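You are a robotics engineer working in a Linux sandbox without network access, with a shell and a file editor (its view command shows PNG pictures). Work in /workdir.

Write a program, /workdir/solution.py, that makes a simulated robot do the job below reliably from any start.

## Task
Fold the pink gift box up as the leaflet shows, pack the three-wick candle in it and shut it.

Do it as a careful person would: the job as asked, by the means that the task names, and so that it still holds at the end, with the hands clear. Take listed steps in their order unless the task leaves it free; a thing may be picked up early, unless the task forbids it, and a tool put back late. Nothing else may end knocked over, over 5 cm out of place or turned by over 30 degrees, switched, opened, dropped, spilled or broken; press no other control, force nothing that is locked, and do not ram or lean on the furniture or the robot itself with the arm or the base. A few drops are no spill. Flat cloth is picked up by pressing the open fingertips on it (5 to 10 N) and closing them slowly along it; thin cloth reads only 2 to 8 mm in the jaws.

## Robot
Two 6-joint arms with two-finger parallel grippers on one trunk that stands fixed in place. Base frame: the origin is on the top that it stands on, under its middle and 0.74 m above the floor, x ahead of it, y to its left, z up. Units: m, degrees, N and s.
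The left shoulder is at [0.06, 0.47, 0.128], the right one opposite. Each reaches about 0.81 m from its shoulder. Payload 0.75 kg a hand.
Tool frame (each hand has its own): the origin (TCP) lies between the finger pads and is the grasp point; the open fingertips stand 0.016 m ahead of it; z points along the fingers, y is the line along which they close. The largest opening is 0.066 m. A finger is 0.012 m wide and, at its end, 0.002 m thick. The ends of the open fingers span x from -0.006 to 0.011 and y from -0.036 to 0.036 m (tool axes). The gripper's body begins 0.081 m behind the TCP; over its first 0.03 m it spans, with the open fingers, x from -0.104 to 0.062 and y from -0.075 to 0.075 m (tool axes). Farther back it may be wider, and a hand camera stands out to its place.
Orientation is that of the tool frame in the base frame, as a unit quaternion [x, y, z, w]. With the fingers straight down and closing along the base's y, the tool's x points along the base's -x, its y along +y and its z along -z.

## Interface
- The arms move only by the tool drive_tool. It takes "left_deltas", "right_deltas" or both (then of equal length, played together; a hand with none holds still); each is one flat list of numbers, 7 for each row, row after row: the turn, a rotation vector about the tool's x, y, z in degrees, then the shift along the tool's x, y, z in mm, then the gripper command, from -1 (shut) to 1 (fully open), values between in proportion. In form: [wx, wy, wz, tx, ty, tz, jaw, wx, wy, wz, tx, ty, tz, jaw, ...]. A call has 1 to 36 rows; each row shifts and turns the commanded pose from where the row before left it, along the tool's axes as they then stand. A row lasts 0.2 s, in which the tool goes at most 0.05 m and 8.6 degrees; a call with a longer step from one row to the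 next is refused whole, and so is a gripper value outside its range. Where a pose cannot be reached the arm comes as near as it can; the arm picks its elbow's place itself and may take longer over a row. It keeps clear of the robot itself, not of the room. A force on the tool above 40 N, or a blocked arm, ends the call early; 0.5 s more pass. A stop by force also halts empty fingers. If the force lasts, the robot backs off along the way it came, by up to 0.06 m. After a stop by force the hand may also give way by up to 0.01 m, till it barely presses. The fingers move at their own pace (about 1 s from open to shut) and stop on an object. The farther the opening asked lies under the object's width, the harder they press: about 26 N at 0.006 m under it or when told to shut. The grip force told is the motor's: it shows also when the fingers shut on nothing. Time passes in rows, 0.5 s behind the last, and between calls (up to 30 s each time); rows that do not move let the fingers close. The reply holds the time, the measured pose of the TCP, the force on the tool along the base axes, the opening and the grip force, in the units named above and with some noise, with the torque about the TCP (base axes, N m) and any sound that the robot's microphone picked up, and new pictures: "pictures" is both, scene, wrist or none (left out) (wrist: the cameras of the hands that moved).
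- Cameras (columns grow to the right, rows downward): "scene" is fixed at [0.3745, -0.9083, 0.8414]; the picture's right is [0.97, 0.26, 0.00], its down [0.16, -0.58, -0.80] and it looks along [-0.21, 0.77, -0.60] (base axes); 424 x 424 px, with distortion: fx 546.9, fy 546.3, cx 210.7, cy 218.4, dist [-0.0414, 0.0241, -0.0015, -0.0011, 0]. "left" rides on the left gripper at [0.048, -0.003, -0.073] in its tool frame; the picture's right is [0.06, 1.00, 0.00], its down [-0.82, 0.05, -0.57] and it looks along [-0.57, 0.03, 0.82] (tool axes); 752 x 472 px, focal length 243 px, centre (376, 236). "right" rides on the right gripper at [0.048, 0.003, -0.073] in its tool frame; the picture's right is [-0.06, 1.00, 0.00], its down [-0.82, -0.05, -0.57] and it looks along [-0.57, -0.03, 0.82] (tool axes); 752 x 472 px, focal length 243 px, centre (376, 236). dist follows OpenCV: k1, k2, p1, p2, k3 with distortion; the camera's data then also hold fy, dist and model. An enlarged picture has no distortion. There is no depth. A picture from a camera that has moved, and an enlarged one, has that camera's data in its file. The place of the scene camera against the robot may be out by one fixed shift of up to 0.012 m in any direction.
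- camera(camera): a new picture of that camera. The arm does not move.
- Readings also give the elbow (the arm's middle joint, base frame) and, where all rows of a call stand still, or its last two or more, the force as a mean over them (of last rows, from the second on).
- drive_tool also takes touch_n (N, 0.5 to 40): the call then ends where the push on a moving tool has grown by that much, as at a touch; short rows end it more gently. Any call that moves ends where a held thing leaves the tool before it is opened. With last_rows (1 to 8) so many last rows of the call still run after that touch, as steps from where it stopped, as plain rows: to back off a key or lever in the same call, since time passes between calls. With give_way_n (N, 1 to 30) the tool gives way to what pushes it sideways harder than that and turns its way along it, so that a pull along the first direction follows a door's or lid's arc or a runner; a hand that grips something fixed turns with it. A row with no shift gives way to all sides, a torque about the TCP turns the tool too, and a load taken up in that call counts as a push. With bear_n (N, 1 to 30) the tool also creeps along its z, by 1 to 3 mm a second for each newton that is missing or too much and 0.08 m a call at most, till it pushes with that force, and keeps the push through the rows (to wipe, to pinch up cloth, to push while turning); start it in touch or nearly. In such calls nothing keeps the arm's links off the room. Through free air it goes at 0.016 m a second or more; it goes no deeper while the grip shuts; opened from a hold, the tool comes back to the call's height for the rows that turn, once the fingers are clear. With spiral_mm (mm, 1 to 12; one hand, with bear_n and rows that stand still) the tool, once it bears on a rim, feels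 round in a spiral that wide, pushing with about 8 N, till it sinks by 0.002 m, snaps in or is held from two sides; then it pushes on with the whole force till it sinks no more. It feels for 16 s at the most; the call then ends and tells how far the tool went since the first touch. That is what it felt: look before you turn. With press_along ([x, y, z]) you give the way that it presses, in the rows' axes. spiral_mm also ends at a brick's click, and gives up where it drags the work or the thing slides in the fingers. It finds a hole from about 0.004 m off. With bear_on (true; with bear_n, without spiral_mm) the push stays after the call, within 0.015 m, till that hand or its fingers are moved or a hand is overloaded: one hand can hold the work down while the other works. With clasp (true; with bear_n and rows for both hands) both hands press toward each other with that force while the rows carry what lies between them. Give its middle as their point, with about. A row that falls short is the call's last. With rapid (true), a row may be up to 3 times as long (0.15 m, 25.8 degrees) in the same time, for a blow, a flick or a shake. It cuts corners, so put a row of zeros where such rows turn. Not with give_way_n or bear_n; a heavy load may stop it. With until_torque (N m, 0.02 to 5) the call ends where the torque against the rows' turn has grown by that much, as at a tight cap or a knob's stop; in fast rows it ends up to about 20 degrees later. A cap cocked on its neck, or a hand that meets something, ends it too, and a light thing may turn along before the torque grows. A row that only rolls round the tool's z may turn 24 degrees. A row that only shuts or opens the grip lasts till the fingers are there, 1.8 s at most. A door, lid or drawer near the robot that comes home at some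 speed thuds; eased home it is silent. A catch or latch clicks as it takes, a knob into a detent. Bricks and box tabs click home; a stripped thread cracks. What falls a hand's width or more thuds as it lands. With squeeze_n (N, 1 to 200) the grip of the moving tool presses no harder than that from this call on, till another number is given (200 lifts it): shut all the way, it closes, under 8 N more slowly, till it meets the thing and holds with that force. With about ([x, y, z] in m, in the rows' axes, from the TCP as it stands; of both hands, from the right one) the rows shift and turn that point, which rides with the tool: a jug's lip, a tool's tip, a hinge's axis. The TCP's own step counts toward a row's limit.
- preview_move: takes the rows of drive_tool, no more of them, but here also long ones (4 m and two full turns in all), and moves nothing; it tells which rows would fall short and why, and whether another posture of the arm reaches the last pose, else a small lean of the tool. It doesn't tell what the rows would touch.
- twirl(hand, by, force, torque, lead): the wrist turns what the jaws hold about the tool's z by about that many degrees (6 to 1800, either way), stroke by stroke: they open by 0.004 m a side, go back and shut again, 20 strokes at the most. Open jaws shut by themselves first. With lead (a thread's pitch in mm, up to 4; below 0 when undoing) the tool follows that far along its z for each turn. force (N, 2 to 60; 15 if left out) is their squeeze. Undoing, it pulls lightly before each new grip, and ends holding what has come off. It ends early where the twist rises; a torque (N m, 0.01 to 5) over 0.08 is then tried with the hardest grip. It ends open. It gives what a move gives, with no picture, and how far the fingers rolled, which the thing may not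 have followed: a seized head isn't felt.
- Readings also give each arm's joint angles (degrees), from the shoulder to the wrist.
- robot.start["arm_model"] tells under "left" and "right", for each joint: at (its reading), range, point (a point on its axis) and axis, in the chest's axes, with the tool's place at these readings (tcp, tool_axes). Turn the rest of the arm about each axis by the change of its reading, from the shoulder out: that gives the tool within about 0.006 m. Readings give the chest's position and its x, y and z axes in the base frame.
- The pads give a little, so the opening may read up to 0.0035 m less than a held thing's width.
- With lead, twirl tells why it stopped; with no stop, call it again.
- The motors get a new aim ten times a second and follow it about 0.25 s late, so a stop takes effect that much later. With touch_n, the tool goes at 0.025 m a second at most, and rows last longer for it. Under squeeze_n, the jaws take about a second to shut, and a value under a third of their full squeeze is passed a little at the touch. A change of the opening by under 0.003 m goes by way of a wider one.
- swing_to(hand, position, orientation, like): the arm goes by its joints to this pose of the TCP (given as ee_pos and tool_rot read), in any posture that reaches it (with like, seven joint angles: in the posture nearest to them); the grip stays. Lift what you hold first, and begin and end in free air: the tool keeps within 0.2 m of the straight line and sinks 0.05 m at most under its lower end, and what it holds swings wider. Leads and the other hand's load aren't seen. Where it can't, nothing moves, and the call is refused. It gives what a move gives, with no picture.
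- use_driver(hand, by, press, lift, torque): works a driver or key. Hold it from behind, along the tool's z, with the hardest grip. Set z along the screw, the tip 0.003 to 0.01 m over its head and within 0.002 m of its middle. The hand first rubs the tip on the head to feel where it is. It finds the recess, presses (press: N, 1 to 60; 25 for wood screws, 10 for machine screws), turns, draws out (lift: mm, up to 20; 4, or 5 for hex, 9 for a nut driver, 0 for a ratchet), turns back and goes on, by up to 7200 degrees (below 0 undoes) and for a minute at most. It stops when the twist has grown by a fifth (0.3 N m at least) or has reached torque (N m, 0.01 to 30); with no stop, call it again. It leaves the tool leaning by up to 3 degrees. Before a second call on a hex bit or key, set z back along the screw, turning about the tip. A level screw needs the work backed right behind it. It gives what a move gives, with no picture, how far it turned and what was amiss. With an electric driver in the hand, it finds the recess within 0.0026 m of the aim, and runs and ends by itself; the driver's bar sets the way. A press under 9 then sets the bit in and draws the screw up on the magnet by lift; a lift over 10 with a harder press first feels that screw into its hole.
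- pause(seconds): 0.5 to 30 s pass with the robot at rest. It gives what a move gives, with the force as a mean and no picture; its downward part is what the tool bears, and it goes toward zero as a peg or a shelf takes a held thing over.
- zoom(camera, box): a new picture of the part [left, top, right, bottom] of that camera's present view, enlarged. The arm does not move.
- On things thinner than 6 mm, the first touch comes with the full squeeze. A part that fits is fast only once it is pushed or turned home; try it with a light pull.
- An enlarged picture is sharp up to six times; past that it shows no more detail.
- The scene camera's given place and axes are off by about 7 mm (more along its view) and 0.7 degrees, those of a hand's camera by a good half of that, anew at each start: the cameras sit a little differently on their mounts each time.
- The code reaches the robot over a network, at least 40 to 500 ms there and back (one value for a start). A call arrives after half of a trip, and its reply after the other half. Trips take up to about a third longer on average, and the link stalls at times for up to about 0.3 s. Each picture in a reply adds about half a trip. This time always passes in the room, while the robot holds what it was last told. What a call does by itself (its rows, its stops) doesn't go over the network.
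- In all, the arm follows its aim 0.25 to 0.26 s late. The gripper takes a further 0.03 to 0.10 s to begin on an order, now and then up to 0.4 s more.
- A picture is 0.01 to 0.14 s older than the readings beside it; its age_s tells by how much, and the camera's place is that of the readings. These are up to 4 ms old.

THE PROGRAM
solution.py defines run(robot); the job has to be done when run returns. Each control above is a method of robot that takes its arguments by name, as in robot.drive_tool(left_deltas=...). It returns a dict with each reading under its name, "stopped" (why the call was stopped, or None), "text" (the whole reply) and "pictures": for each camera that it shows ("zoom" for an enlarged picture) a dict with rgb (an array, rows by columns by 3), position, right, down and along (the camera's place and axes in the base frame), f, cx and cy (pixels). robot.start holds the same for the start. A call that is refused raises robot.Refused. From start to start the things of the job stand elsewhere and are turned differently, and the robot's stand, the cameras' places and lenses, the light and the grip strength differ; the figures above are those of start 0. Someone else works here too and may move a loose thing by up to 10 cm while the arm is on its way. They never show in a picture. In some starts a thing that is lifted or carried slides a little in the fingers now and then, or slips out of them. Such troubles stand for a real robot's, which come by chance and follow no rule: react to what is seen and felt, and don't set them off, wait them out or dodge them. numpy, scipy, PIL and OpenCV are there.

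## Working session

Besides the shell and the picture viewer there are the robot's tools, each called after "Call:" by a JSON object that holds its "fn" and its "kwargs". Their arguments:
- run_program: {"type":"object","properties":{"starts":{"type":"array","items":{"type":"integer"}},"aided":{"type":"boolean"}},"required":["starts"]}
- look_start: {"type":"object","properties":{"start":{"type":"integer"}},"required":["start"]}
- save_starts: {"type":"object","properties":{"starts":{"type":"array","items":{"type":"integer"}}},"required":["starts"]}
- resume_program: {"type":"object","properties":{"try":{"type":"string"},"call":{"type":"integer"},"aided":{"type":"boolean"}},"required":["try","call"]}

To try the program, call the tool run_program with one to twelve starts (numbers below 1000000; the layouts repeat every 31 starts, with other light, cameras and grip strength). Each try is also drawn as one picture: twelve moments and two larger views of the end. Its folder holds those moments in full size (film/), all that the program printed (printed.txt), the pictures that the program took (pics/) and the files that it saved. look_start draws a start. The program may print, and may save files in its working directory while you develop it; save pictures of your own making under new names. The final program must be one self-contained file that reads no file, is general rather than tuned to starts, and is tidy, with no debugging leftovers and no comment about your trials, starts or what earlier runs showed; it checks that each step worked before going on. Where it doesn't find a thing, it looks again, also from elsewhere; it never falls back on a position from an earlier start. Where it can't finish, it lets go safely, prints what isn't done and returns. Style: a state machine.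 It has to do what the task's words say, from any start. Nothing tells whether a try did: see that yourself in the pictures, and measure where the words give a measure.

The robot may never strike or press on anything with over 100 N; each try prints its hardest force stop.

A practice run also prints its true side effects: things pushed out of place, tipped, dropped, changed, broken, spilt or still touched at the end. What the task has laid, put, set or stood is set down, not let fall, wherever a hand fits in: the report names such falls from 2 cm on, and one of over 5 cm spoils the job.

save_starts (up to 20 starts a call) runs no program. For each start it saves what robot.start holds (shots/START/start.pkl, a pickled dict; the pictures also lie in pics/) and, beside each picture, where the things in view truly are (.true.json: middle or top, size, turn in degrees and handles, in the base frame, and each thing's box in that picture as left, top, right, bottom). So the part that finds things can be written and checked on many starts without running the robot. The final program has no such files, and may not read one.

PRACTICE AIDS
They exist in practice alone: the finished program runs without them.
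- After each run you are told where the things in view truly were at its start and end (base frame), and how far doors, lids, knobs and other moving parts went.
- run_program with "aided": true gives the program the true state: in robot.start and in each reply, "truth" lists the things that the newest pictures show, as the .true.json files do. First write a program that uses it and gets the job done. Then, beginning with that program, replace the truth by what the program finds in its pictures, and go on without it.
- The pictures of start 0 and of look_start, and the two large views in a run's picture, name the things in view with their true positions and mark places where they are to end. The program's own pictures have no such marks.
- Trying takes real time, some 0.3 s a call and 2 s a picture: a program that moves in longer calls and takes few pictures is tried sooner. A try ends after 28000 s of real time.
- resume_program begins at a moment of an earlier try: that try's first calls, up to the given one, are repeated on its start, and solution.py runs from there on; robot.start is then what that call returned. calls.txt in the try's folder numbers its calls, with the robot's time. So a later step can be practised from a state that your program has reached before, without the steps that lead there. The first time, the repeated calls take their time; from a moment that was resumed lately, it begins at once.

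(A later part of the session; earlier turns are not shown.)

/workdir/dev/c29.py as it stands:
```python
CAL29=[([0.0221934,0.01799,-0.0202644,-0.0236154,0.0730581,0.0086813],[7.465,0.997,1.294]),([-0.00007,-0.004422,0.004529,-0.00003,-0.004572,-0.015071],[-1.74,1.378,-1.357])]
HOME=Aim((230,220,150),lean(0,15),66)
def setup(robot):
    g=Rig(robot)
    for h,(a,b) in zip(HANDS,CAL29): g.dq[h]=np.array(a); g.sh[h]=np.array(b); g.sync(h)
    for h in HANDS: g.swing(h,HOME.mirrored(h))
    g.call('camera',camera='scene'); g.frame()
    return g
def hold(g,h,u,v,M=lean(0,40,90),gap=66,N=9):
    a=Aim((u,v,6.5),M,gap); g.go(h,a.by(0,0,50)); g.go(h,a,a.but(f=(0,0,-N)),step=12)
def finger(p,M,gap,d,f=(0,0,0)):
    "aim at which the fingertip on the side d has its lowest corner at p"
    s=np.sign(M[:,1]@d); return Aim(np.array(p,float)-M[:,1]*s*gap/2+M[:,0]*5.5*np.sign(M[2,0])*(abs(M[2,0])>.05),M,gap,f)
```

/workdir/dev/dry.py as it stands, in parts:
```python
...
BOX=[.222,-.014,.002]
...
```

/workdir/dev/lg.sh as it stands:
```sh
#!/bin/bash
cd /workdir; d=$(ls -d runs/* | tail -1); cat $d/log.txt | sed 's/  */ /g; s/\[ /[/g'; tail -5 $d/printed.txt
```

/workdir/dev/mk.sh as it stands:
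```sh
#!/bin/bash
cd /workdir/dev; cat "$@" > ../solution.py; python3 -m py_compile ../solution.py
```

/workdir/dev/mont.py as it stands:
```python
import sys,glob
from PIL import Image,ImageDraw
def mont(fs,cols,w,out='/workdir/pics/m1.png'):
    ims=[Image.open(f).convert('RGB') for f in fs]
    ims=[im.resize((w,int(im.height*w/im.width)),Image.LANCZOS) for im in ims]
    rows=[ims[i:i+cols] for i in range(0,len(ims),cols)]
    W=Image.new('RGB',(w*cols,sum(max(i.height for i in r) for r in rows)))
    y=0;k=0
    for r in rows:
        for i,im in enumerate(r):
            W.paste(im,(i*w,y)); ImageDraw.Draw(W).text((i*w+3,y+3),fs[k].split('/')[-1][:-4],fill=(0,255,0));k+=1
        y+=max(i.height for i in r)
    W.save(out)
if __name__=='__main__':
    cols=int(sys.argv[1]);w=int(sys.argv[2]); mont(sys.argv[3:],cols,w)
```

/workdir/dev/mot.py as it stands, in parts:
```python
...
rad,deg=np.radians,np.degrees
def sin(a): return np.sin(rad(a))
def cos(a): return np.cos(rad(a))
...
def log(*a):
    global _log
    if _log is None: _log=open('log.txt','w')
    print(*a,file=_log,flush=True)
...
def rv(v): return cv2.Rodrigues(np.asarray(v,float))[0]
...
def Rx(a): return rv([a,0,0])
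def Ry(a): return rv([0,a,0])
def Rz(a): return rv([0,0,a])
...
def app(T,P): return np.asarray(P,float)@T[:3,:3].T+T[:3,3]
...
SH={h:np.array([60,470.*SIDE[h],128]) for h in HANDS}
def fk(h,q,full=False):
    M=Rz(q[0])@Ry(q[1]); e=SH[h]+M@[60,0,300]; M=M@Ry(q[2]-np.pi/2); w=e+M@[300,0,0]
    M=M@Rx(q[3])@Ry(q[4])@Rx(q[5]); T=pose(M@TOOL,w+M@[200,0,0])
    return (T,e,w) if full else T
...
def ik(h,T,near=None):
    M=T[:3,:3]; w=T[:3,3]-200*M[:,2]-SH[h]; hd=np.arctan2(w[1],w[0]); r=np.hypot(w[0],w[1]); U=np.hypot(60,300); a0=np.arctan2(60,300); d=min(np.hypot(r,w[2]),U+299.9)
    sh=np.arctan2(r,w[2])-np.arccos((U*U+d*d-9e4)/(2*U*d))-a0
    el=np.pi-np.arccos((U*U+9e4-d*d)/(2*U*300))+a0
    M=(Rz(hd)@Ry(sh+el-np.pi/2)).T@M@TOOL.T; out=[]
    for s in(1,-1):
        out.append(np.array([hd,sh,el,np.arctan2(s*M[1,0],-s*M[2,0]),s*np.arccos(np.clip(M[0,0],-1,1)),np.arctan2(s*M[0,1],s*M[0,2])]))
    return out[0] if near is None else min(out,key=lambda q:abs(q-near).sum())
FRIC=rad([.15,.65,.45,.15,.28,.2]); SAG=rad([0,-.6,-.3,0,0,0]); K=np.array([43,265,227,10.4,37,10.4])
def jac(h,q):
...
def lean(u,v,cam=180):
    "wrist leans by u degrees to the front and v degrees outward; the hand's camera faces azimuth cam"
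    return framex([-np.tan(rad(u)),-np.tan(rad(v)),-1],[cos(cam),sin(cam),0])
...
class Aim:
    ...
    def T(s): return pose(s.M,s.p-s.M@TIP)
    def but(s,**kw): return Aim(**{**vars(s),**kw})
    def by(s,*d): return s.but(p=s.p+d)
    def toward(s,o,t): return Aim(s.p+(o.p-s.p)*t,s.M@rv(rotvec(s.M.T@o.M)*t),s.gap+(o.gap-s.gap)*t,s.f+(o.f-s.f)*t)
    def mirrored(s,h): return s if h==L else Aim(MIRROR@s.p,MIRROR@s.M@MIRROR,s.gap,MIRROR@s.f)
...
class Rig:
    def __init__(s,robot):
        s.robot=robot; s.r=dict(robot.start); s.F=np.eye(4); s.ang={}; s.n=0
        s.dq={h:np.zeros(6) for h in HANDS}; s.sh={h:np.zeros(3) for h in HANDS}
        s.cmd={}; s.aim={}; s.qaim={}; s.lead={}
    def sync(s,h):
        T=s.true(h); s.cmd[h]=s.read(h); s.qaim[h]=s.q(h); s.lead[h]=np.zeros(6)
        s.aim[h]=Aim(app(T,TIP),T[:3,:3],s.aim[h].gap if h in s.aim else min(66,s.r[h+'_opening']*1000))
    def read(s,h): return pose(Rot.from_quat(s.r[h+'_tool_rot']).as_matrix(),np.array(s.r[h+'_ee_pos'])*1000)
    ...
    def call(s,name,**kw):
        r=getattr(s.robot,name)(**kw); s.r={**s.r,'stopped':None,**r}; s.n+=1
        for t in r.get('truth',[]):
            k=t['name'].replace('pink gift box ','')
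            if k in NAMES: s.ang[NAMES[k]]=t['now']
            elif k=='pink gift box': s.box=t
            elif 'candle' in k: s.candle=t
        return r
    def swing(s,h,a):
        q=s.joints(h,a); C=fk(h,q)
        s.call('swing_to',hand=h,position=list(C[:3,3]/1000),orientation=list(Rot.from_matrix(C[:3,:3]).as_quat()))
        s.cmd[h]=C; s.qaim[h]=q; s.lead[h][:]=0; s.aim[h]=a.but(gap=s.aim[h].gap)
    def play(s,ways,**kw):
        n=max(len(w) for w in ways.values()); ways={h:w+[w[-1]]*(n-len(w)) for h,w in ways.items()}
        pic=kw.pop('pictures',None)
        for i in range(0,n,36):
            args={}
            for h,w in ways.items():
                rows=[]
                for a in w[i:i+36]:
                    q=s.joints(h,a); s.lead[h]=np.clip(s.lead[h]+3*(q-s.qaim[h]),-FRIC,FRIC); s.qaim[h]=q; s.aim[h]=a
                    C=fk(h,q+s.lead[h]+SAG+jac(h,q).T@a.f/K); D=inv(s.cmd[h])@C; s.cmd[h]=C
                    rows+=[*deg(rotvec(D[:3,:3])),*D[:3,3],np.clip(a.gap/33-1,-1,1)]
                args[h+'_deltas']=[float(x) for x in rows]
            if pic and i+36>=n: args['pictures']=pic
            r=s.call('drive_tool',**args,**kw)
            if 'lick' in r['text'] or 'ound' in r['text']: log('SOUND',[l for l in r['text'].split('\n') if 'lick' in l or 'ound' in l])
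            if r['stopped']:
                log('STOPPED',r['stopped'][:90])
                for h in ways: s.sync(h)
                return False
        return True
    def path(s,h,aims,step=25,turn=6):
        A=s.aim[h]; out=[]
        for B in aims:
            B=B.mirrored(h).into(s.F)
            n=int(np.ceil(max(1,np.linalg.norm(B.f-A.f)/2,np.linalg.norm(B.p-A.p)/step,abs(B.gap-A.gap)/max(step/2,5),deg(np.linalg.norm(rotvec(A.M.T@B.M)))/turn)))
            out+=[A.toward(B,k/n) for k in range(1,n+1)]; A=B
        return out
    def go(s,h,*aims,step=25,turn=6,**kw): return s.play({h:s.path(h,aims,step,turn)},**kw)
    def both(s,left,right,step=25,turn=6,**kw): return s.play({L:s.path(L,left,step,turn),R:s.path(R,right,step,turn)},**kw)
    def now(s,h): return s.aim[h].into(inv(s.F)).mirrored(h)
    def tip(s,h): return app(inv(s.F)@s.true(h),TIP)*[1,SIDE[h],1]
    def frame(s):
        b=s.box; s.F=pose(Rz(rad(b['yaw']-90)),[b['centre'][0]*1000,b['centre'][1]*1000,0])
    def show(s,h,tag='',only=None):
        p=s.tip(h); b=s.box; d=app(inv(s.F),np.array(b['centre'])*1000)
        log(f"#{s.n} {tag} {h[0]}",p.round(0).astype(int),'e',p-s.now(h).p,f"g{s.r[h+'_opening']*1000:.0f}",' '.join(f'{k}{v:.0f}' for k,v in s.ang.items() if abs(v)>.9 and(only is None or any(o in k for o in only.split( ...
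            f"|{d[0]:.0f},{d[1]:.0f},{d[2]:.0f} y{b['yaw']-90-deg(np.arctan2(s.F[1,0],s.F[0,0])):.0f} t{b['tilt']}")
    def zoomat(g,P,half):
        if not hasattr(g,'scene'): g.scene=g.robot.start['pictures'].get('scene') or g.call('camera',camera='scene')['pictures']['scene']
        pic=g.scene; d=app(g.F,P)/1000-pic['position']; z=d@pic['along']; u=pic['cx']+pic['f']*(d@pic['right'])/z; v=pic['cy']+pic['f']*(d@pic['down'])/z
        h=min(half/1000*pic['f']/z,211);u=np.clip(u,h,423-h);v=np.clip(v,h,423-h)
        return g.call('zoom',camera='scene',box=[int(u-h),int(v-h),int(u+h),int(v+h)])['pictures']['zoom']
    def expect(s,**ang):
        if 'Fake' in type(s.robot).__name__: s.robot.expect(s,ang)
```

```bash
cd /workdir; dev/lg.sh
```

```text
#5 hold r [-17 2 4] e [-1.5 2.1 -2.3] g66 |-1,-0,2 y0 t0
#7 outer l [111 32 -1] e [-0.8 2.4 -1.9] g0 |0,-1,2 y0 t0
#8 push l [110 31 -1] e [2.6 1.6 0.4] g0 |0,-1,2 y0 t0
#9 4 l [108 32 0] e [0.9 2.7 -2.4] g0 front1 |-1,-1,2 y1 t0
#10 8 l [108 32 2] e [0.7 2.5 -4.4] g0 front3 |-2,-1,2 y1 t0
#13 tip l [112 33 -3] e [0.7 3.2 -3.6] g0 |0,0,2 y0 t0
#14 push l [108 30 -3] e [0.3 0.5 0.2] g0 |-2,1,2 y1 t0
#15 4 l [87 20 3] e [-20. -9.2 1.7] g0 |-2,2,2 y1 t0
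#16 8 l [87 19 5] e [-20.8 -10.5 0.3] g0 |-2,2,2 y1 t0
#19 pad l [79 31 5] e [0. 1.5 -2.9] g65 |-0,-1,2 y0 t0
#20 push l [77 29 5] e [1.9 -0.8 0.2] g66 |-0,-1,2 y0 t0
#21 4 l [76 30 5] e [0.9 0.2 -3.7] g66 |-1,0,2 y1 t0
#22 8 l [76 30 6] e [0.6 0.5 -7.3] g66 |-1,0,2 y1 t0
#25 pad25 l [85 31 14] e [1.7 1.2 -3.1] g65 front1 |0,0,2 y0 t0
#26 push l [81 29 15] e [2. -1. 0.8] g66 front1 |0,0,2 y0 t0
#27 4 l [80 30 15] e [1. 0. -2.7] g66 front1 |-1,0,2 y0 t0
#28 8 l [80 30 17] e [0.7 0.2 -5.4] g66 front3 |-1,0,2 y0 t0
#31 narrow l [106 36 0] e [0.3 0.9 -1.2] g0 |0,0,2 y0 t0
#32 push l [92 31 1] e [-9.8 -4.5 1.6] g0 |0,0,2 y0 t0
#33 4 l [77 27 4] e [-24.4 -7.7 -0.3] g0 |0,0,2 y0 t0
#34 8 l [79 25 9] e [-22.8 -10.5 0.9] g0 |0,0,2 y0 t0
```

```bash
cd /workdir/dev; cat > e9.py <<'E'
def run(robot):
    global FRIC,SAG
    g=Rig(robot); rng=np.random.default_rng(int(robot.start['left_ee_pos'][0]*1e4)); D=[]; FRIC=FRIC*1e-6; SAG=SAG*0
    for h in HANDS: g.sync(h); g.swing(h,Aim((230,260,150),lean(0,15),66).mirrored(h))
    g.call('camera',camera='scene'); box=g.box
    def rec(h,pic=False):
        D.append(dict(h=h,q=g.q(h),c=g.qaim[h].copy(),t=g.r['t'],pic=g.r['pictures'][h] if pic else None,T=g.read(h),f=g.r[h+'_ft_force'],m=g.r[h+'_torque'],gap=g.r[h+'_opening']))
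    c=np.array(box['centre'])*1000
    for h in HANDS:
        k=0
        while k<16:
            a=Aim((rng.uniform(100,330),rng.uniform(20,200)+c[1]*SIDE[h]*.5,rng.uniform(65,130)),lean(rng.uniform(-25,25),rng.uniform(-10,45),rng.uniform(30,210)),66)
            q=ik(h,a.mirrored(h).T())
            if q[2]>rad(150) or q[2]<rad(40) or abs(q[4])<.25 or abs(q[5])>2.6: continue
            k+=1; g.go(h,a,step=35,turn=8); rec(h); d=rng.normal(size=3)*15
            g.go(h,a.by(*d).but(M=a.M@rv(rng.normal(size=3)*.05)),step=6,turn=2); rec(h); g.go(h,g.now(h),pictures='wrist'); rec(h,True)
        g.go(h,Aim((230,280,170),lean(0,15),66))
    for d in D:
        if d['pic']: d['pic']['rgb']=cv2.imencode('.png',d['pic']['rgb'])[1]
    pickle.dump((box,D),open('e9.pkl','wb'))
E
./mk.sh mot.py geo.py e9.py
```

```text
(no output)
```

Call:
{"fn": "run_program", "kwargs": {"starts": [29,1,7], "aided": true}}

```text
start 29: the program ran to its end; ended at 187 s after 101 calls; force stops 0; side effects: none; picture: runs/019_start29/film.png
truly, at the start (base frame, m): pink gift box middle [0.222, -0.014, 0.002], turned 89.0 degrees; three-wick candle middle [0.108, 0.269, 0.017], turned 28.0 degrees; pink gift box inside top [0.218, -0.014, 0.003], turned 89.0 degrees; pink gift box left front ear middle [0.3, -0.123, 0.002], turned to -0.0 degrees (shut 90.0, open 0.0); pink gift box front wall middle [0.302, -0.014, 0.002], turned to 0.0 degrees (shut 90.0, open 0.0); pink gift box left outer wall middle [0.22, -0.129, 0.002], turned to -0.0 degrees (shut 90.0, open 0.0); pink gift box left wall top middle [0.22, -0.158, 0.002], turned to 0.0 degrees (shut 90.0, open 0.0); pink gift box right front ear middle [0.302, 0.094, 0.002], turned to -0.0 degrees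 (shut 90.0, open 0.0); pink gift box left inner wall middle [0.22, -0.188, 0.002], turned to 0.0 degrees (shut 90.0, open 0.0); pink gift box left back ear middle [0.141, -0.121, 0.002], turned to 0.0 degrees (shut 90.0, open 0.0); pink gift box right outer wall middle [0.223, 0.101, 0.002], turned to -0.0 degrees (shut 90.0, open 0.0); pink gift box back wall middle [0.141, -0.013, 0.002], turned to -0.0 degrees (shut 90.0, open 0.0); pink gift box right inner wall middle [0.223, 0.161, 0.002], turned to 0.0 degrees (shut 90.0, open 0.0); pink gift box right wall top middle [0.223, 0.131, 0.002], turned to 0.0 degrees (shut 90.0, open 0.0); pink gift box right back ear middle [0.143, 0.096, 0.002], turned to 0.0 degrees (shut 90.0, open 0.0); pink gift box left lid wing middle [0.06, -0.108, 0.002], turned to 0.0 degrees (shut 90.0, open 0.0)
truly, at the end (base frame, m): pink gift box middle [0.222, -0.014, 0.002], turned 89.0 degrees; three-wick candle middle [0.108, 0.269, 0.017], turned 28.0 degrees; pink gift box inside top [0.218, -0.014, 0.003], turned 89.0 degrees; pink gift box left inner wall middle [0.22, -0.188, 0.002], turned to 0.0 degrees (shut 90.0, open 0.0); pink gift box left wall top middle [0.22, -0.158, 0.002], turned to 0.0 degrees (shut 90.0, open 0.0); pink gift box right inner wall middle [0.223, 0.161, 0.002], turned to 0.0 degrees (shut 90.0, open 0.0); pink gift box left outer wall middle [0.22, -0.129, 0.002], turned to -0.0 degrees (shut 90.0, open 0.0); pink gift box right wall top middle [0.223, 0.131, 0.002], turned to 0.0 degrees (shut 90.0, open 0.0); pink gift box left front ear middle [0.3, -0.123, 0.002], turned to -0.0 degrees (shut 90.0, open 0.0); pink gift box left back ear middle [0.141, -0.121, 0.002], turned to 0.0 degrees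 (shut 90.0, open 0.0); pink gift box right outer wall middle [0.223, 0.101, 0.002], turned to -0.0 degrees (shut 90.0, open 0.0); pink gift box right front ear middle [0.302, 0.094, 0.002], turned to -0.0 degrees (shut 90.0, open 0.0); pink gift box right back ear middle [0.143, 0.096, 0.002], turned to 0.0 degrees (shut 90.0, open 0.0); pink gift box right lid wing middle [0.062, 0.084, 0.002], turned to 0.0 degrees (shut 90.0, open 0.0); pink gift box front wall middle [0.302, -0.014, 0.002], turned to 0.0 degrees (shut 90.0, open 0.0); pink gift box back wall middle [0.141, -0.013, 0.002], turned to -0.0 degrees (shut 90.0, open 0.0)
truly, parts that move: pink gift box left front ear turns from 90 (shut) to 0 (open) degrees: -0 at the start, -0 to -0 on the way, -0 at the end; pink gift box front wall turns from 90 (shut) to 0 (open) degrees: 0 at the start, 0 to 0 on the way, 0 at the end; pink gift box left outer wall turns from 90 (shut) to 0 (open) degrees: -0 at the start, -0 to -0 on the way, -0 at the end; pink gift box left wall top turns from 90 (shut) to 0 (open) degrees: 0 at the start, 0 to 0 on the way, 0 at the end; pink gift box right front ear turns from 90 (shut) to 0 (open) degrees: -0 at the start, -0 to -0 on the way, -0 at the end; pink gift box left inner wall turns from 90 (shut) to 0 (open) degrees: 0 at the start, 0 to 0 on the way, 0 at the end; pink gift box left back ear turns from 90 (shut) to 0 (open) degrees: 0 at the start, 0 to 0 on the way, 0 at the end; pink gift box right outer wall turns from 90 (shut) to 0 (open) degrees: -0 at the start, -0 to -0 on the way, -0 at the end

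start 1: the program ran to its end; ended at 152 s after 101 calls; force stops 0; side effects: none; picture: runs/019_start1/film.png
truly, at the start (base frame, m): pink gift box middle [0.188, -0.005, 0.002], turned 80.0 degrees; three-wick candle middle [0.121, 0.293, 0.017], turned -174.0 degrees; pink gift box inside top [0.184, -0.004, 0.003], turned 80.0 degrees; pink gift box front wall middle [0.267, -0.018, 0.002], turned to 0.0 degrees (shut 90.0, open 0.0); pink gift box right front ear middle [0.284, 0.089, 0.002], turned to -0.0 degrees (shut 90.0, open 0.0); pink gift box left front ear middle [0.248, -0.125, 0.002], turned to -0.0 degrees (shut 90.0, open 0.0); pink gift box right outer wall middle [0.207, 0.109, 0.002], turned to -0.0 degrees (shut 90.0, open 0.0); pink gift box right wall top middle [0.211, 0.138, 0.002], turned to 0.0 degrees (shut 90.0, open 0.0); pink gift box left outer wall middle [0.169, -0.118, 0.002], turned to -0.0 degrees (shut 90.0, open 0.0); pink gift box right inner wall middle [0.216, 0.167, 0.002], turned to 0.0 degrees (shut 90.0, open 0.0); pink gift box left wall top middle [0.164, -0.148, 0.002], turned to 0.0 degrees (shut 90.0, open 0.0); pink gift box back wall middle [0.108, 0.009, 0.002], turned to -0.0 degrees (shut 90.0, open 0.0); pink gift box left inner wall middle [0.159, -0.177, 0.002], turned to 0.0 degrees (shut 90.0, open 0.0); pink gift box right back ear middle [0.127, 0.115, 0.002], turned to 0.0 degrees (shut 90.0, open 0.0); pink gift box left back ear middle [0.092, -0.099, 0.002], turned to 0.0 degrees (shut 90.0, open 0.0); pink gift box lid middle [0.03, 0.022, 0.002], turned to -0.0 degrees (shut 90.0, open 0.0)
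truly, at the end (base frame, m): pink gift box middle [0.188, -0.005, 0.002], turned 80.0 degrees; three-wick candle middle [0.121, 0.293, 0.017], turned -174.0 degrees; pink gift box inside top [0.184, -0.004, 0.003], turned 80.0 degrees; pink gift box right inner wall middle [0.216, 0.167, 0.002], turned to 0.0 degrees (shut 90.0, open 0.0); pink gift box left inner wall middle [0.159, -0.177, 0.002], turned to 0.0 degrees (shut 90.0, open 0.0); pink gift box left wall top middle [0.164, -0.148, 0.002], turned to 0.0 degrees (shut 90.0, open 0.0); pink gift box right wall top middle [0.211, 0.138, 0.002], turned to 0.0 degrees (shut 90.0, open 0.0); pink gift box left front ear middle [0.248, -0.125, 0.002], turned to -0.0 degrees (shut 90.0, open 0.0); pink gift box left outer wall middle [0.169, -0.118, 0.002], turned to -0.0 degrees (shut 90.0, open 0.0); pink gift box right outer wall middle [0.207, 0.109, 0.002], turned to -0.0 degrees (shut 90.0, open 0.0); pink gift box right back ear middle [0.127, 0.115, 0.002], turned to 0.0 degrees (shut 90.0, open 0.0); pink gift box right front ear middle [0.284, 0.089, 0.002], turned to -0.0 degrees (shut 90.0, open 0.0); pink gift box left back ear middle [0.092, -0.099, 0.002], turned to 0.0 degrees (shut 90.0, open 0.0); pink gift box right lid wing middle [0.045, 0.117, 0.002], turned to 0.0 degrees (shut 90.0, open 0.0); pink gift box front wall middle [0.267, -0.018, 0.002], turned to 0.0 degrees (shut 90.0, open 0.0); pink gift box left lid wing middle [0.013, -0.073, 0.002], turned to 0.0 degrees (shut 90.0, open 0.0)
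truly, parts that move: pink gift box front wall turns from 90 (shut) to 0 (open) degrees: 0 at the start, 0 to 0 on the way, 0 at the end; pink gift box right front ear turns from 90 (shut) to 0 (open) degrees: -0 at the start, -0 to -0 on the way, -0 at the end; pink gift box left front ear turns from 90 (shut) to 0 (open) degrees: -0 at the start, -0 to -0 on the way, -0 at the end; pink gift box right outer wall turns from 90 (shut) to 0 (open) degrees: -0 at the start, -0 to -0 on the way, -0 at the end; pink gift box right wall top turns from 90 (shut) to 0 (open) degrees: 0 at the start, 0 to 0 on the way, 0 at the end; pink gift box left outer wall turns from 90 (shut) to 0 (open) degrees: -0 at the start, -0 to -0 on the way, -0 at the end; pink gift box right inner wall turns from 90 (shut) to 0 (open) degrees: 0 at the start, 0 to 0 on the way, 0 at the end; pink gift box left wall top turns from 90 (shut) to 0 (open) degrees: 0 at the start, 0 to 0 on the way, 0 at the end

start 7: the program ran to its end; ended at 216 s after 101 calls; force stops 0; side effects: none; picture: runs/019_start7/film.png
truly, at the start (base frame, m): pink gift box middle [0.163, -0.07, 0.002], turned 112.0 degrees; three-wick candle middle [0.039, 0.225, 0.017], turned -162.0 degrees; pink gift box inside top [0.159, -0.071, 0.003], turned 112.0 degrees; pink gift box left front ear middle [0.277, -0.141, 0.002], turned to -0.0 degrees (shut 90.0, open 0.0); pink gift box front wall middle [0.237, -0.04, 0.002], turned to 0.0 degrees (shut 90.0, open 0.0); pink gift box right front ear middle [0.195, 0.06, 0.002], turned to -0.0 degrees (shut 90.0, open 0.0); pink gift box left outer wall middle [0.206, -0.176, 0.002], turned to -0.0 degrees (shut 90.0, open 0.0);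 pink gift box left wall top middle [0.217, -0.204, 0.002], turned to 0.0 degrees (shut 90.0, open 0.0); pink gift box left inner wall middle [0.228, -0.231, 0.002], turned to 0.0 degrees (shut 90.0, open 0.0); pink gift box right outer wall middle [0.119, 0.037, 0.002], turned to -0.0 degrees (shut 90.0, open 0.0); pink gift box left back ear middle [0.13, -0.2, 0.002], turned to 0.0 degrees (shut 90.0, open 0.0); pink gift box right wall top middle [0.108, 0.064, 0.002], turned to 0.0 degrees (shut 90.0, open 0.0); pink gift box right inner wall middle [0.097, 0.092, 0.002], turned to 0.0 degrees (shut 90.0, open 0.0); pink gift box back wall middle [0.088, -0.1, 0.002], turned to -0.0 degrees (shut 90.0, open 0.0); pink gift box left lid wing middle [0.05, -0.219, 0.002], turned to 0.0 degrees (shut 90.0, open 0.0); pink gift box lid middle [0.015, -0.13, 0.002], turned to -0.0 degrees (shut 90.0, open 0.0)
truly, at the end (base frame, m): pink gift box middle [0.163, -0.07, 0.002], turned 112.0 degrees; three-wick candle middle [0.039, 0.225, 0.017], turned -162.0 degrees; pink gift box inside top [0.159, -0.071, 0.003], turned 112.0 degrees; pink gift box left inner wall middle [0.228, -0.231, 0.002], turned to 0.0 degrees (shut 90.0, open 0.0); pink gift box left wall top middle [0.217, -0.204, 0.002], turned to 0.0 degrees (shut 90.0, open 0.0); pink gift box left outer wall middle [0.206, -0.176, 0.002], turned to -0.0 degrees (shut 90.0, open 0.0); pink gift box left back ear middle [0.13, -0.2, 0.002], turned to 0.0 degrees (shut 90.0, open 0.0); pink gift box left front ear middle [0.277, -0.141, 0.002], turned to -0.0 degrees (shut 90.0, open 0.0); pink gift box left lid wing middle [0.05, -0.219, 0.002], turned to 0.0 degrees (shut 90.0, open 0.0); pink gift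 box right front ear middle [0.195, 0.06, 0.002], turned to -0.0 degrees (shut 90.0, open 0.0); pink gift box back wall middle [0.088, -0.1, 0.002], turned to -0.0 degrees (shut 90.0, open 0.0); pink gift box right inner wall middle [0.097, 0.092, 0.002], turned to 0.0 degrees (shut 90.0, open 0.0); pink gift box front wall middle [0.237, -0.04, 0.002], turned to 0.0 degrees (shut 90.0, open 0.0); pink gift box right wall top middle [0.108, 0.064, 0.002], turned to 0.0 degrees (shut 90.0, open 0.0); pink gift box lid middle [0.015, -0.13, 0.002], turned to -0.0 degrees (shut 90.0, open 0.0); pink gift box right outer wall middle [0.119, 0.037, 0.002], turned to -0.0 degrees (shut 90.0, open 0.0)
truly, parts that move: pink gift box left front ear turns from 90 (shut) to 0 (open) degrees: -0 at the start, -0 to -0 on the way, -0 at the end; pink gift box front wall turns from 90 (shut) to 0 (open) degrees: 0 at the start, 0 to 0 on the way, 0 at the end; pink gift box right front ear turns from 90 (shut) to 0 (open) degrees: -0 at the start, -0 to -0 on the way, -0 at the end; pink gift box left outer wall turns from 90 (shut) to 0 (open) degrees: -0 at the start, -0 to -0 on the way, -0 at the end; pink gift box left wall top turns from 90 (shut) to 0 (open) degrees: 0 at the start, 0 to 0 on the way, 0 at the end; pink gift box left inner wall turns from 90 (shut) to 0 (open) degrees: 0 at the start, 0 to 0 on the way, 0 at the end; pink gift box right outer wall turns from 90 (shut) to 0 (open) degrees: -0 at the start, -0 to -0 on the way, -0 at the end; pink gift box left back ear turns from 90 (shut) to 0 (open) degrees: 0 at the start, 0 to 0 on the way, 0 at the end
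```

```bash
cd /workdir/dev; cat > t.py <<'E'
exec(open('mot.py').read()); import glob
np.set_printoptions(precision=2)
def loads(h,q):
    T,e,w=fk(h,q,True); hd=np.array([np.cos(q[0]),np.sin(q[0]),0]); r=lambda p:(p-SH[h])@hd/1000; c=app(T,(-15,0,-120))
    M=Rz(q[0])@Ry(q[1]+q[2]-np.pi/2); a4=M[:,0]; a5=(M@Rx(q[3]))[:,1]; m=np.cross(c-w,[0,0,-1])/1000
    return r(e),r(w)-r(e),r(c)-r(w),m@a4,m@a5,m@T[:3,2]
for f in sorted(glob.glob('../runs/0*/e9.pkl')):
    box,D=pickle.load(open(f,'rb'))
    for h in HANDS:
        d=[x for x in D if x['h']==h]; q=np.array([x['q'] for x in d]); c=np.array([x['c'] for x in d]); E=deg(c-q); mv=deg(np.diff(q,axis=0,prepend=q[:1])); ld=np.array([loads(h,x) for x in q]); k=np.arange(len(d))%3
        out=[]
        for j in range(6):
            ok=(abs(mv[:,j])>.3)&(k<2); s=np.sign(mv[ok,j]); g={1:ld[:,0]*1.6+ld[:,1]+ld[:,2]*.6,2:ld[:,1]+ld[:,2]*.6,3:ld[:,3]*3,4:ld[:,4]*3}.get(j,0*q[:,0])[ok]
            A=np.c_[s,s*abs(g),np.ones(ok.sum()),g]; x=np.linalg.lstsq(A,E[ok,j],rcond=None)[0]; out.append(f'{x} sd{np.std(A@x-E[ok,j]):.2f}')
        print(f[8:19],h[0],' '.join(out[:3])); print('            ',' '.join(out[3:]),'creep',deg(abs(q[2::3]-q[1::3])).mean(0))
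E
python3 t.py | sed 's/  */ /g'
```

```text
019_start1/ l [0.2 0. 0.01 0. ] sd0.12 [ 0.41 1.06 -0.05 -1.94] sd0.29 [-0.22 2.03 1.37 -6.57] sd0.26
 [ 0.26 -1.25 0.05 -2.42] sd0.17 [ 0.19 2.25 0.13 -1.2 ] sd0.20 [ 0.24 0. -0.09 0. ] sd0.27 creep [0.02 0.05 0.08 0.07 0.09 0.1 ]
019_start1/ r [ 0.24 0. -0.11 0. ] sd0.25 [ 0.53 0.98 -0.4 -1.56] sd0.26 [-0.67 4.1 -1.27 3.23] sd0.28
 [ 0.21 -0.34 0.17 -1.78] sd0.33 [ 0.37 -2.7 0.15 -3.04] sd0.27 [ 0.39 0. -0.14 0. ] sd0.35 creep [0.06 0.06 0.08 0.12 0.05 0.13]
019_start29 l [ 0.26 0. -0.08 0. ] sd0.19 [ 1.12 -0.99 -1.06 0.38] sd0.47 [ 0.47 0.46 -0.55 0.75] sd0.25
 [ 0.37 -2.02 0.04 -2.6 ] sd0.32 [ 0.35 -2.37 0.08 -0.68] sd0.28 [ 0.29 0. -0.08 0. ] sd0.29 creep [0.04 0.06 0.13 0.08 0.14 0.09]
019_start29 r [ 0.15 0. -0.1 0. ] sd0.20 [ 0.89 -0.05 -0.77 -0.04] sd0.43 [ 0.98 -1.43 2.26 -9.62] sd0.43
 [ 0.51 -3.11 0.11 -1.69] sd0.32 [ 0.28 -1.12 0.1 -1.23] sd0.34 [ 0.23 0. -0.18 0. ] sd0.38 creep [0.03 0.07 0.11 0.08 0.11 0.12]
019_start7/ l [0.23 0. 0.07 0. ] sd0.13 [ 1.13 -0.46 -0.85 -0.22] sd0.40 [ 1.37 -3.37 0.25 -2.32] sd0.31
 [ 0.23 -0.19 0.07 -2.54] sd0.34 [ 0.29 0.29 -0.07 -1.01] sd0.24 [ 0.25 0. -0.04 0. ] sd0.29 creep [0.05 0.05 0.1 0.15 0.09 0.1 ]
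019_start7/ r [ 0.2 0. -0.01 0. ] sd0.22 [ 0.5 0.53 -0.06 -1.8 ] sd0.59 [ 0.89 -1.37 0.06 -1.63] sd0.28
 [ 0.19 -0.44 0.1 -0.83] sd0.20 [ 0.23 0.12 0.12 -1.73] sd0.33 [ 0.24 0. -0.04 0. ] sd0.29 creep [0.07 0.07 0.08 0.05 0.11 0.12]
```

```bash
cd /workdir/dev; cat > t.py <<'E'
exec(open('mot.py').read()); import glob
np.set_printoptions(precision=2)
box,D=pickle.load(open('../runs/019_start29/e9.pkl','rb'))
d=[x for x in D if x['h']==L]; q=np.array([x['q'] for x in d]); c=np.array([x['c'] for x in d]); E=deg(c-q); mv=deg(np.diff(c,axis=0,prepend=c[:1]))
s=pickle.load(open('../shots/29/start.pkl','rb')); print(s['left_ee_pos'],s['left_tool_rot'],s['left_joint angles'])
for i in range(3,30):
    if i%3<2: print(i%3,deg(q[i,1:3]).round(),'mv',mv[i].round(1),'E',E[i], 'E2',E[i+1,1:3] if i%3==1 else '')
E
python3 t.py | sed 's/  */ /g'
```

```text
[0.2903, 0.2039, 0.2854] [0.0, 1.0, 0.004, -0.004] [49.1, 0.0, 0.0, 79.0, 0.0, 101.7, 49.1]
0 [ -9. 127.] mv [-33.8 -42. 63.7 46.4 -52.9 -53.3] E [-1.01 -2.19 0.39 1.07 0.2 -0.86] E2 
1 [ -7. 122.] mv [ 0.9 3.7 -6.1 -2.2 7.6 2.5] E [-0.1 -0.03 -0.94 0.17 0.43 -0.13] E2 [-0.1 -0.86]
0 [ -1. 113.] mv [ 20.9 6.5 -9.6 -32.7 -4.8 47.4] E [ 0.4 0.3 -1.26 -0.83 0.39 0.65] E2 
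1 [ 3. 113.] mv [ 5. 3.2 1.1 -10.1 -4.1 11.1] E [ 0.31 -0.16 -0.15 -0.49 0.03 0.48] E2 [-0.23 -0.08]
0 [ 4. 115.] mv [ 19.7 -0.2 2.7 -28.4 16.3 -72.3] E [ 0.16 -1.39 0.15 -0.3 0.17 -0.55] E2 
1 [ -4. 118.] mv [-0.9 -8.6 2.8 4.7 1.8 -9.7] E [-0.33 -2.01 0.49 -0.04 -0.04 -0.11] E2 [-2.06 0.55]
0 [ 3. 110.] mv [-18.2 8.7 -8.5 19.5 24.2 45.5] E [-0.27 -0.25 -0.49 0.24 0.27 0.32] E2 
1 [ 9. 105.] mv [ 1.9 6.3 -5.4 -0.5 2.1 2.4] E [ 0.16 -0.26 -0.79 -0.3 0.3 0.32] E2 [-0.33 -0.71]
0 [ 5. 108.] mv [ 4.6 -5.7 4. 34.3 -28.3 14.9] E [ 0.28 -2.27 0.39 0.32 -0.04 -0.11] E2 
1 [ 7. 105.] mv [-0.8 4.1 -4.4 1.6 0.9 -5.8] E [-0.04 -0.23 -0.84 0.27 0.41 -0.25] E2 [-0.31 -0.7 ]
0 [20. 84.] mv [ -3.2 12.6 -20.5 -16.4 5.4 4.9] E [ 0.04 -0.35 -0.27 -0.41 -0.29 0.41] E2 
1 [22. 80.] mv [-2.2 2.5 -4.8 1.6 6.1 -5.9] E [-0.19 -0.1 -1.14 0.05 0.66 -0.42] E2 [-0.33 -0.67]
0 [ 9. 101.] mv [ 20.6 -15. 22.5 -27.2 10.3 51.1] E [ 0.41 -2.21 0.14 -0.47 0.91 0.35] E2 
1 [ 12. 102.] mv [ 0.6 4.3 1.4 -3.9 -2.1 0. ] E [ 0.26 -0.33 0.24 -0.47 -0.22 -0.02] E2 [-0.38 0.23]
0 [ 11. 103.] mv [ -12.4 -0.9 -1.1 26.3 -32.1 -138.7] E [-0.48 -0.04 -0.99 0.62 0.01 -0.78] E2 
1 [ 11. 107.] mv [-4. -1.2 6.1 3.2 -7.4 -8.8] E [-0.4 -1.41 0.34 0.37 -0.59 -0.47] E2 [-1.4 0.22]
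0 [ -2. 129.] mv [ -7.8 -12.9 21.3 -26.6 -7.6 65.9] E [-0.42 -1.54 -0.02 -0.31 0.06 0.22] E2 
1 [ -2. 127.] mv [ -2.2 2. -3.6 9.5 4.6 -10.8] E [-0.54 -0.06 -1.05 0.47 0.34 -0.53] E2 [-0.14 -0.82]
```

```bash
cd /workdir/dev; python3 - <<'E'
s=open('mot.py').read()
s=s.replace("FRIC=rad([.15,.65,.45,.15,.28,.2]); SAG=rad([0,-.6,-.3,0,0,0]); K","BAND=rad([[-.2,-1.7,-.8,-.2,-.2,-.25],[.2,-.15,.3,.2,.3,.2]]); K")
s=s.replace("s.cmd={}; s.aim={}; s.qaim={}; s.lead={}","s.cmd={}; s.aim={}; s.qaim={}; s.lead={}; s.band={h:BAND.copy() for h in HANDS}")
s=s.replace("s.lead[h]=np.zeros(6)","s.lead[h]=np.full(6,.5)").replace("s.lead[h][:]=0;","s.lead[h][:]=.5;")
s=s.replace("pic=kw.pop('pictures',None)","pic=kw.pop('pictures',None); free=kw.pop('free',False); run={h:np.zeros(6) for h in ways}")
s=s.replace("s.lead[h]=np.clip(s.lead[h]+3*(q-s.qaim[h]),-FRIC,FRIC); s.qaim[h]=q; s.aim[h]=a","d=q-s.qaim[h]; s.lead[h]=np.clip(s.lead[h]+d/rad(.12),0,1); run[h]=np.where(d*run[h]<0,0,run[h])+d; s.qaim[h]=q; s.aim[h]=a; lo,hi=s.band[h]")
s=s.replace("C=fk(h,q+s.lead[h]+SAG+jac","C=fk(h,q+lo+(hi-lo)*s.lead[h]+jac")
s=s.replace("""                return False
        return True""","""                return False
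        for h in ways if free else ():
            e=np.clip(s.qaim[h]-s.q(h),-rad(.6),rad(.6))
            for j in np.flatnonzero(abs(run[h])>rad(1)): s.band[h][int(run[h][j]>0),j]+=.4*e[j]
        return True
    def move(s,h,*aims,**kw):
        "through free air, easing in at the end"
        w=s.path(h,aims,30,7); A=w[-2] if len(w)>1 else s.aim[h]
        return s.play({h:w[:-1]+[A.toward(w[-1],t) for t in(.6,.9,1)]},free=True,**kw)
    def touch(s,h,a,deepest=7):
        "goes down from the aim till the fingertip stands; gives how far above the aim that was"
        z=0
        while True:
            s.go(h,a.by(0,0,z).but(f=(0,0,-5)),step=4); now=s.tip(h)[2]-a.p[2]
            if now>z-1.2 or now<-deepest: return now
            z=now""")
open('mot.py','w').write(s)
E
cat > e8.py <<'E'
def run(robot):
    g=setup(robot)
    for h in HANDS:
        for z in(110,150,110,150): g.move(h,Aim((0,190,z),lean(0,15),66))
        log(deg(g.band[h]))
    hold(g,R,20,-50,lean(0,45,90),N=12); g.show(R,'hold')
    M=lean(-22,35,90); P=lambda u,v,w,f=(0,0,0):finger((u,v,w),M,0,(1,0,0),f)
    g.move(L,P(-110,102,40)); g.move(L,P(-110,102,6)); g.show(L,'above')
    z=g.touch(L,P(-110,102,1))+1; g.show(L,f'down {z}')
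    arc=lambda a,F=3:P(-54-50*cos(a),102-a/10,z+50*sin(a),(F*cos(a),0,-F*sin(a)))
    g.go(L,arc(0),step=2); g.show(L,'push')
    for a in(8,20,32,44):
        g.go(L,arc(a-6),arc(a),step=1.5,pictures='scene'); g.expect(back=a); g.show(L,a)
    g.zoomat((-90,60,40),130)
    g.go(L,arc(44,0),arc(44,0).by(-10,50,30),pictures='scene'); g.show(L,'free')
    g.zoomat((-90,60,40),130)
E
./mk.sh mot.py geo.py c29.py e8.py; python3 dry.py
```

```text
calls 24 time 41
```

Call:
{"fn": "run_program", "kwargs": {"starts": [29], "aided": true}}

```text
start 29: the program ran to its end; ended at 47 s after 25 calls; force stops 0; side effects: gift mailer is still touched; picture: runs/020_start29/film.png
truly, at the start (base frame, m): pink gift box middle [0.222, -0.014, 0.002], turned 89.0 degrees; three-wick candle middle [0.108, 0.269, 0.017], turned 28.0 degrees; pink gift box inside top [0.218, -0.014, 0.003], turned 89.0 degrees; pink gift box left front ear middle [0.3, -0.123, 0.002], turned to -0.0 degrees (shut 90.0, open 0.0); pink gift box front wall middle [0.302, -0.014, 0.002], turned to 0.0 degrees (shut 90.0, open 0.0); pink gift box left outer wall middle [0.22, -0.129, 0.002], turned to -0.0 degrees (shut 90.0, open 0.0); pink gift box left wall top middle [0.22, -0.158, 0.002], turned to 0.0 degrees (shut 90.0, open 0.0); pink gift box right front ear middle [0.302, 0.094, 0.002], turned to -0.0 degrees (shut 90.0, open 0.0); pink gift box left inner wall middle [0.22, -0.188, 0.002], turned to 0.0 degrees (shut 90.0, open 0.0); pink gift box left back ear middle [0.141, -0.121, 0.002], turned to 0.0 degrees (shut 90.0, open 0.0); pink gift box right outer wall middle [0.223, 0.101, 0.002], turned to -0.0 degrees (shut 90.0, open 0.0); pink gift box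 back wall middle [0.141, -0.013, 0.002], turned to -0.0 degrees (shut 90.0, open 0.0); pink gift box right inner wall middle [0.223, 0.161, 0.002], turned to 0.0 degrees (shut 90.0, open 0.0); pink gift box right wall top middle [0.223, 0.131, 0.002], turned to 0.0 degrees (shut 90.0, open 0.0); pink gift box right back ear middle [0.143, 0.096, 0.002], turned to 0.0 degrees (shut 90.0, open 0.0); pink gift box left lid wing middle [0.06, -0.108, 0.002], turned to 0.0 degrees (shut 90.0, open 0.0)
truly, at the end (base frame, m): pink gift box middle [0.223, -0.015, 0.002], turned 89.0 degrees; three-wick candle middle [0.108, 0.269, 0.017], turned 28.0 degrees; pink gift box inside top [0.219, -0.015, 0.003], turned 89.0 degrees; pink gift box front wall middle [0.303, -0.017, 0.002], turned to 0.2 degrees (shut 90.0, open 0.0); pink gift box right outer wall middle [0.226, 0.1, 0.002], turned to 0.2 degrees (shut 90.0, open 0.0); pink gift box right front ear middle [0.305, 0.091, 0.002], turned to 0.1 degrees (shut 90.0, open 0.0); pink gift box right back ear middle [0.146, 0.095, 0.002], turned to 0.2 degrees (shut 90.0, open 0.0); pink gift box right wall top middle [0.226, 0.129, 0.002], turned to -0.0 degrees (shut 90.0, open 0.0); pink gift box right lid wing middle [0.065, 0.085, 0.002], turned to 0.0 degrees (shut 90.0, open 0.0); pink gift box back wall middle [0.142, -0.013, 0.002], turned to 0.0 degrees (shut 90.0, open 0.0); pink gift box right inner wall middle [0.227, 0.159, 0.002], turned to -0.0 degrees (shut 90.0, open 0.0); pink gift box left outer wall middle [0.22, -0.13, 0.002], turned to 0.3 degrees (shut 90.0, open 0.0); pink gift box left front ear middle [0.299, -0.126, 0.002], turned to 0.0 degrees (shut 90.0, open 0.0); pink gift box lid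 middle [0.063, -0.011, 0.002], turned to 0.1 degrees (shut 90.0, open 0.0); pink gift box left back ear middle [0.141, -0.122, 0.002], turned to 0.0 degrees (shut 90.0, open 0.0); pink gift box left wall top middle [0.219, -0.16, 0.002], turned to -0.0 degrees (shut 90.0, open 0.0)
truly, parts that move: pink gift box left front ear turns from 90 (shut) to 0 (open) degrees: -0 at the start, -0 to -0 on the way, 0 at the end; pink gift box front wall turns from 90 (shut) to 0 (open) degrees: 0 at the start, 0 to 0.2 on the way, 0.2 at the end; pink gift box left outer wall turns from 90 (shut) to 0 (open) degrees: -0 at the start, -0 to 0.3 on the way, 0.3 at the end; pink gift box left wall top turns from 90 (shut) to 0 (open) degrees: 0 at the start, 0 to 0 on the way, -0 at the end; pink gift box right front ear turns from 90 (shut) to 0 (open) degrees: -0 at the start, -0 to 0.1 on the way, 0.1 at the end; pink gift box left inner wall turns from 90 (shut) to 0 (open) degrees: 0 at the start, 0 to 0 on the way, 0 at the end; pink gift box left back ear turns from 90 (shut) to 0 (open) degrees: 0 at the start, 0 to 0 on the way, 0 at the end; pink gift box right outer wall turns from 90 (shut) to 0 (open) degrees: -0 at the start, -0 to 0.3 on the way, 0.2 at the end
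```

```bash
cd /workdir; dev/lg.sh; d=$(ls -d runs/* | tail -1); python3 dev/mont.py 3 450 $d/pics/*zoom.png
```

```text
[[-0.2 -1.6 -0.9 -0.2 -0.2 -0.3]
 [0.2 -0.1 0.2 0.2 0.3 0.2]]
[[-0.2 -1.5 -1. -0.2 -0.1 -0.2]
 [0.3 0.2 0. 0.2 0.3 0.2]]
#13 hold r [21 -49 5] e [1.1 1.1 -2. ] g66 |-0,0,2 y0 t0
#15 above l [-111 97 9] e [-0.3 0.1 0.6] g0 |-1,-0,2 y0 t0
#17 down -0.7287019319436938 l [-113 99 2] e [-2.2 2.1 -0.1] g0 |-1,-0,2 y0 t0
#18 push l [-102 101 2] e [2.7 3.9 0.1] g0 |1,-1,2 y0 t0
#19 8 l [-92 97 10] e [12.4 0.4 1.2] g0 |1,-1,2 y0 t0
#20 20 l [-89 97 18] e [13.2 1.8 -1.2] g0 |1,-1,2 y0 t0
#21 32 l [-87 96 27] e [10.6 2.1 -1.1] g0 |1,-1,2 y0 t0
#22 44 l [-82 95 35] e [8.6 2. -1.7] g0 |1,-1,2 y0 t0
#24 free l [-101 141 68] e [0. -2.1 1.5] g0 |1,-1,2 y0 t0
```

```bash
cd /workdir/dev; python3 - <<'E'
s=open('mot.py').read()
s=s.replace("""                return False
        for h""","""                s.snap(); return False
        for h""").replace("""+=.4*e[j]
        return True""","""+=.4*e[j]
        s.snap(); return True""").replace("s.aim[h]=a.but(gap=s.aim[h].gap)","s.aim[h]=a.but(gap=s.aim[h].gap); s.snap()")
s+='''    def snap(s):
        if 'Fake' in type(s.robot).__name__: return
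        d={k:v for k,v in vars(s).items() if k not in('robot','r','scene')}; d['aim']={h:vars(a) for h,a in s.aim.items()}
        with open('snaps.pkl','ab') as f: pickle.dump(d,f)
def resume(robot):
    import base64
    g=Rig(robot); d=pickle.loads(base64.b64decode(STATE)); d['aim']={h:Aim(**a) for h,a in d['aim'].items()}; vars(g).update(d)
    if 'Fake' in type(robot).__name__:
        robot.n=g.n; robot.ang=dict(g.ang); robot.q=dict(g.qaim); BOX[:]=g.box['centre']
    return g
'''
open('mot.py','w').write(s)
E
cat > rs.py <<'E'
"rs.py try call files... : build solution.py with the rig's state of that call"
import sys,pickle,base64,glob,subprocess
d=glob.glob(f'/workdir/runs/{sys.argv[1]}*')[0]; f=open(d+'/snaps.pkl','rb'); S={}
while True:
    try: x=pickle.load(f); S[x['n']]=x
    except EOFError: break
n=int(sys.argv[2]); k=max(i for i in S if i<=n); x=S[k]; x['n']=n
open('/workdir/dev/state.py','w').write(f"STATE={base64.b64encode(pickle.dumps(x))!r}\n")
subprocess.run(['/workdir/dev/mk.sh',*sys.argv[3:],'state.py']); print(d.split('/')[-1],n,'from snap',k)
E
cat > e8.py <<'E'
def run(robot):
    g=setup(robot)
    hold(g,R,20,-50,lean(0,45,90),N=12); g.show(R,'hold')
    for name,M,gap,d in(('outer',lean(-22,35,90),0,1),('tip',lean(-38,25,90),0,1),('pad',lean(-12,15,90),66,-1)):
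        P=lambda u,v,w,f=(0,0,0):finger((u,v,w),M,gap,(d,0,0),f); g.frame()
        g.move(L,P(-110,104,40)); g.move(L,P(-110,104,6)); g.show(L,name)
        z=g.touch(L,P(-110,104,1))+1; g.show(L,f'down {z:.1f}')
        g.go(L,P(-104,104,z,(3,0,0)),step=2,pictures='wrist'); g.show(L,'push')
        for w in(1.5,3,4.5,6,8):
            g.go(L,P(-104,104,z+w,(3,0,0)),step=1.5); g.show(L,w); log(g.ang['back'],g.ang['bearL'],g.ang['lid'])
        g.go(L,P(-107,104,z+10),P(-110,104,40))
E
./mk.sh mot.py geo.py c29.py e8.py; python3 dry.py
```

```text
Traceback (most recent call last):
  File "/workdir/dev/dry.py", line 97, in <module>
    run(fake); print('calls',fake.n,'time',round(fake.t))
    ~~~^^^^^^
  File "<string>", line 202, in run
KeyError: 'back'
```

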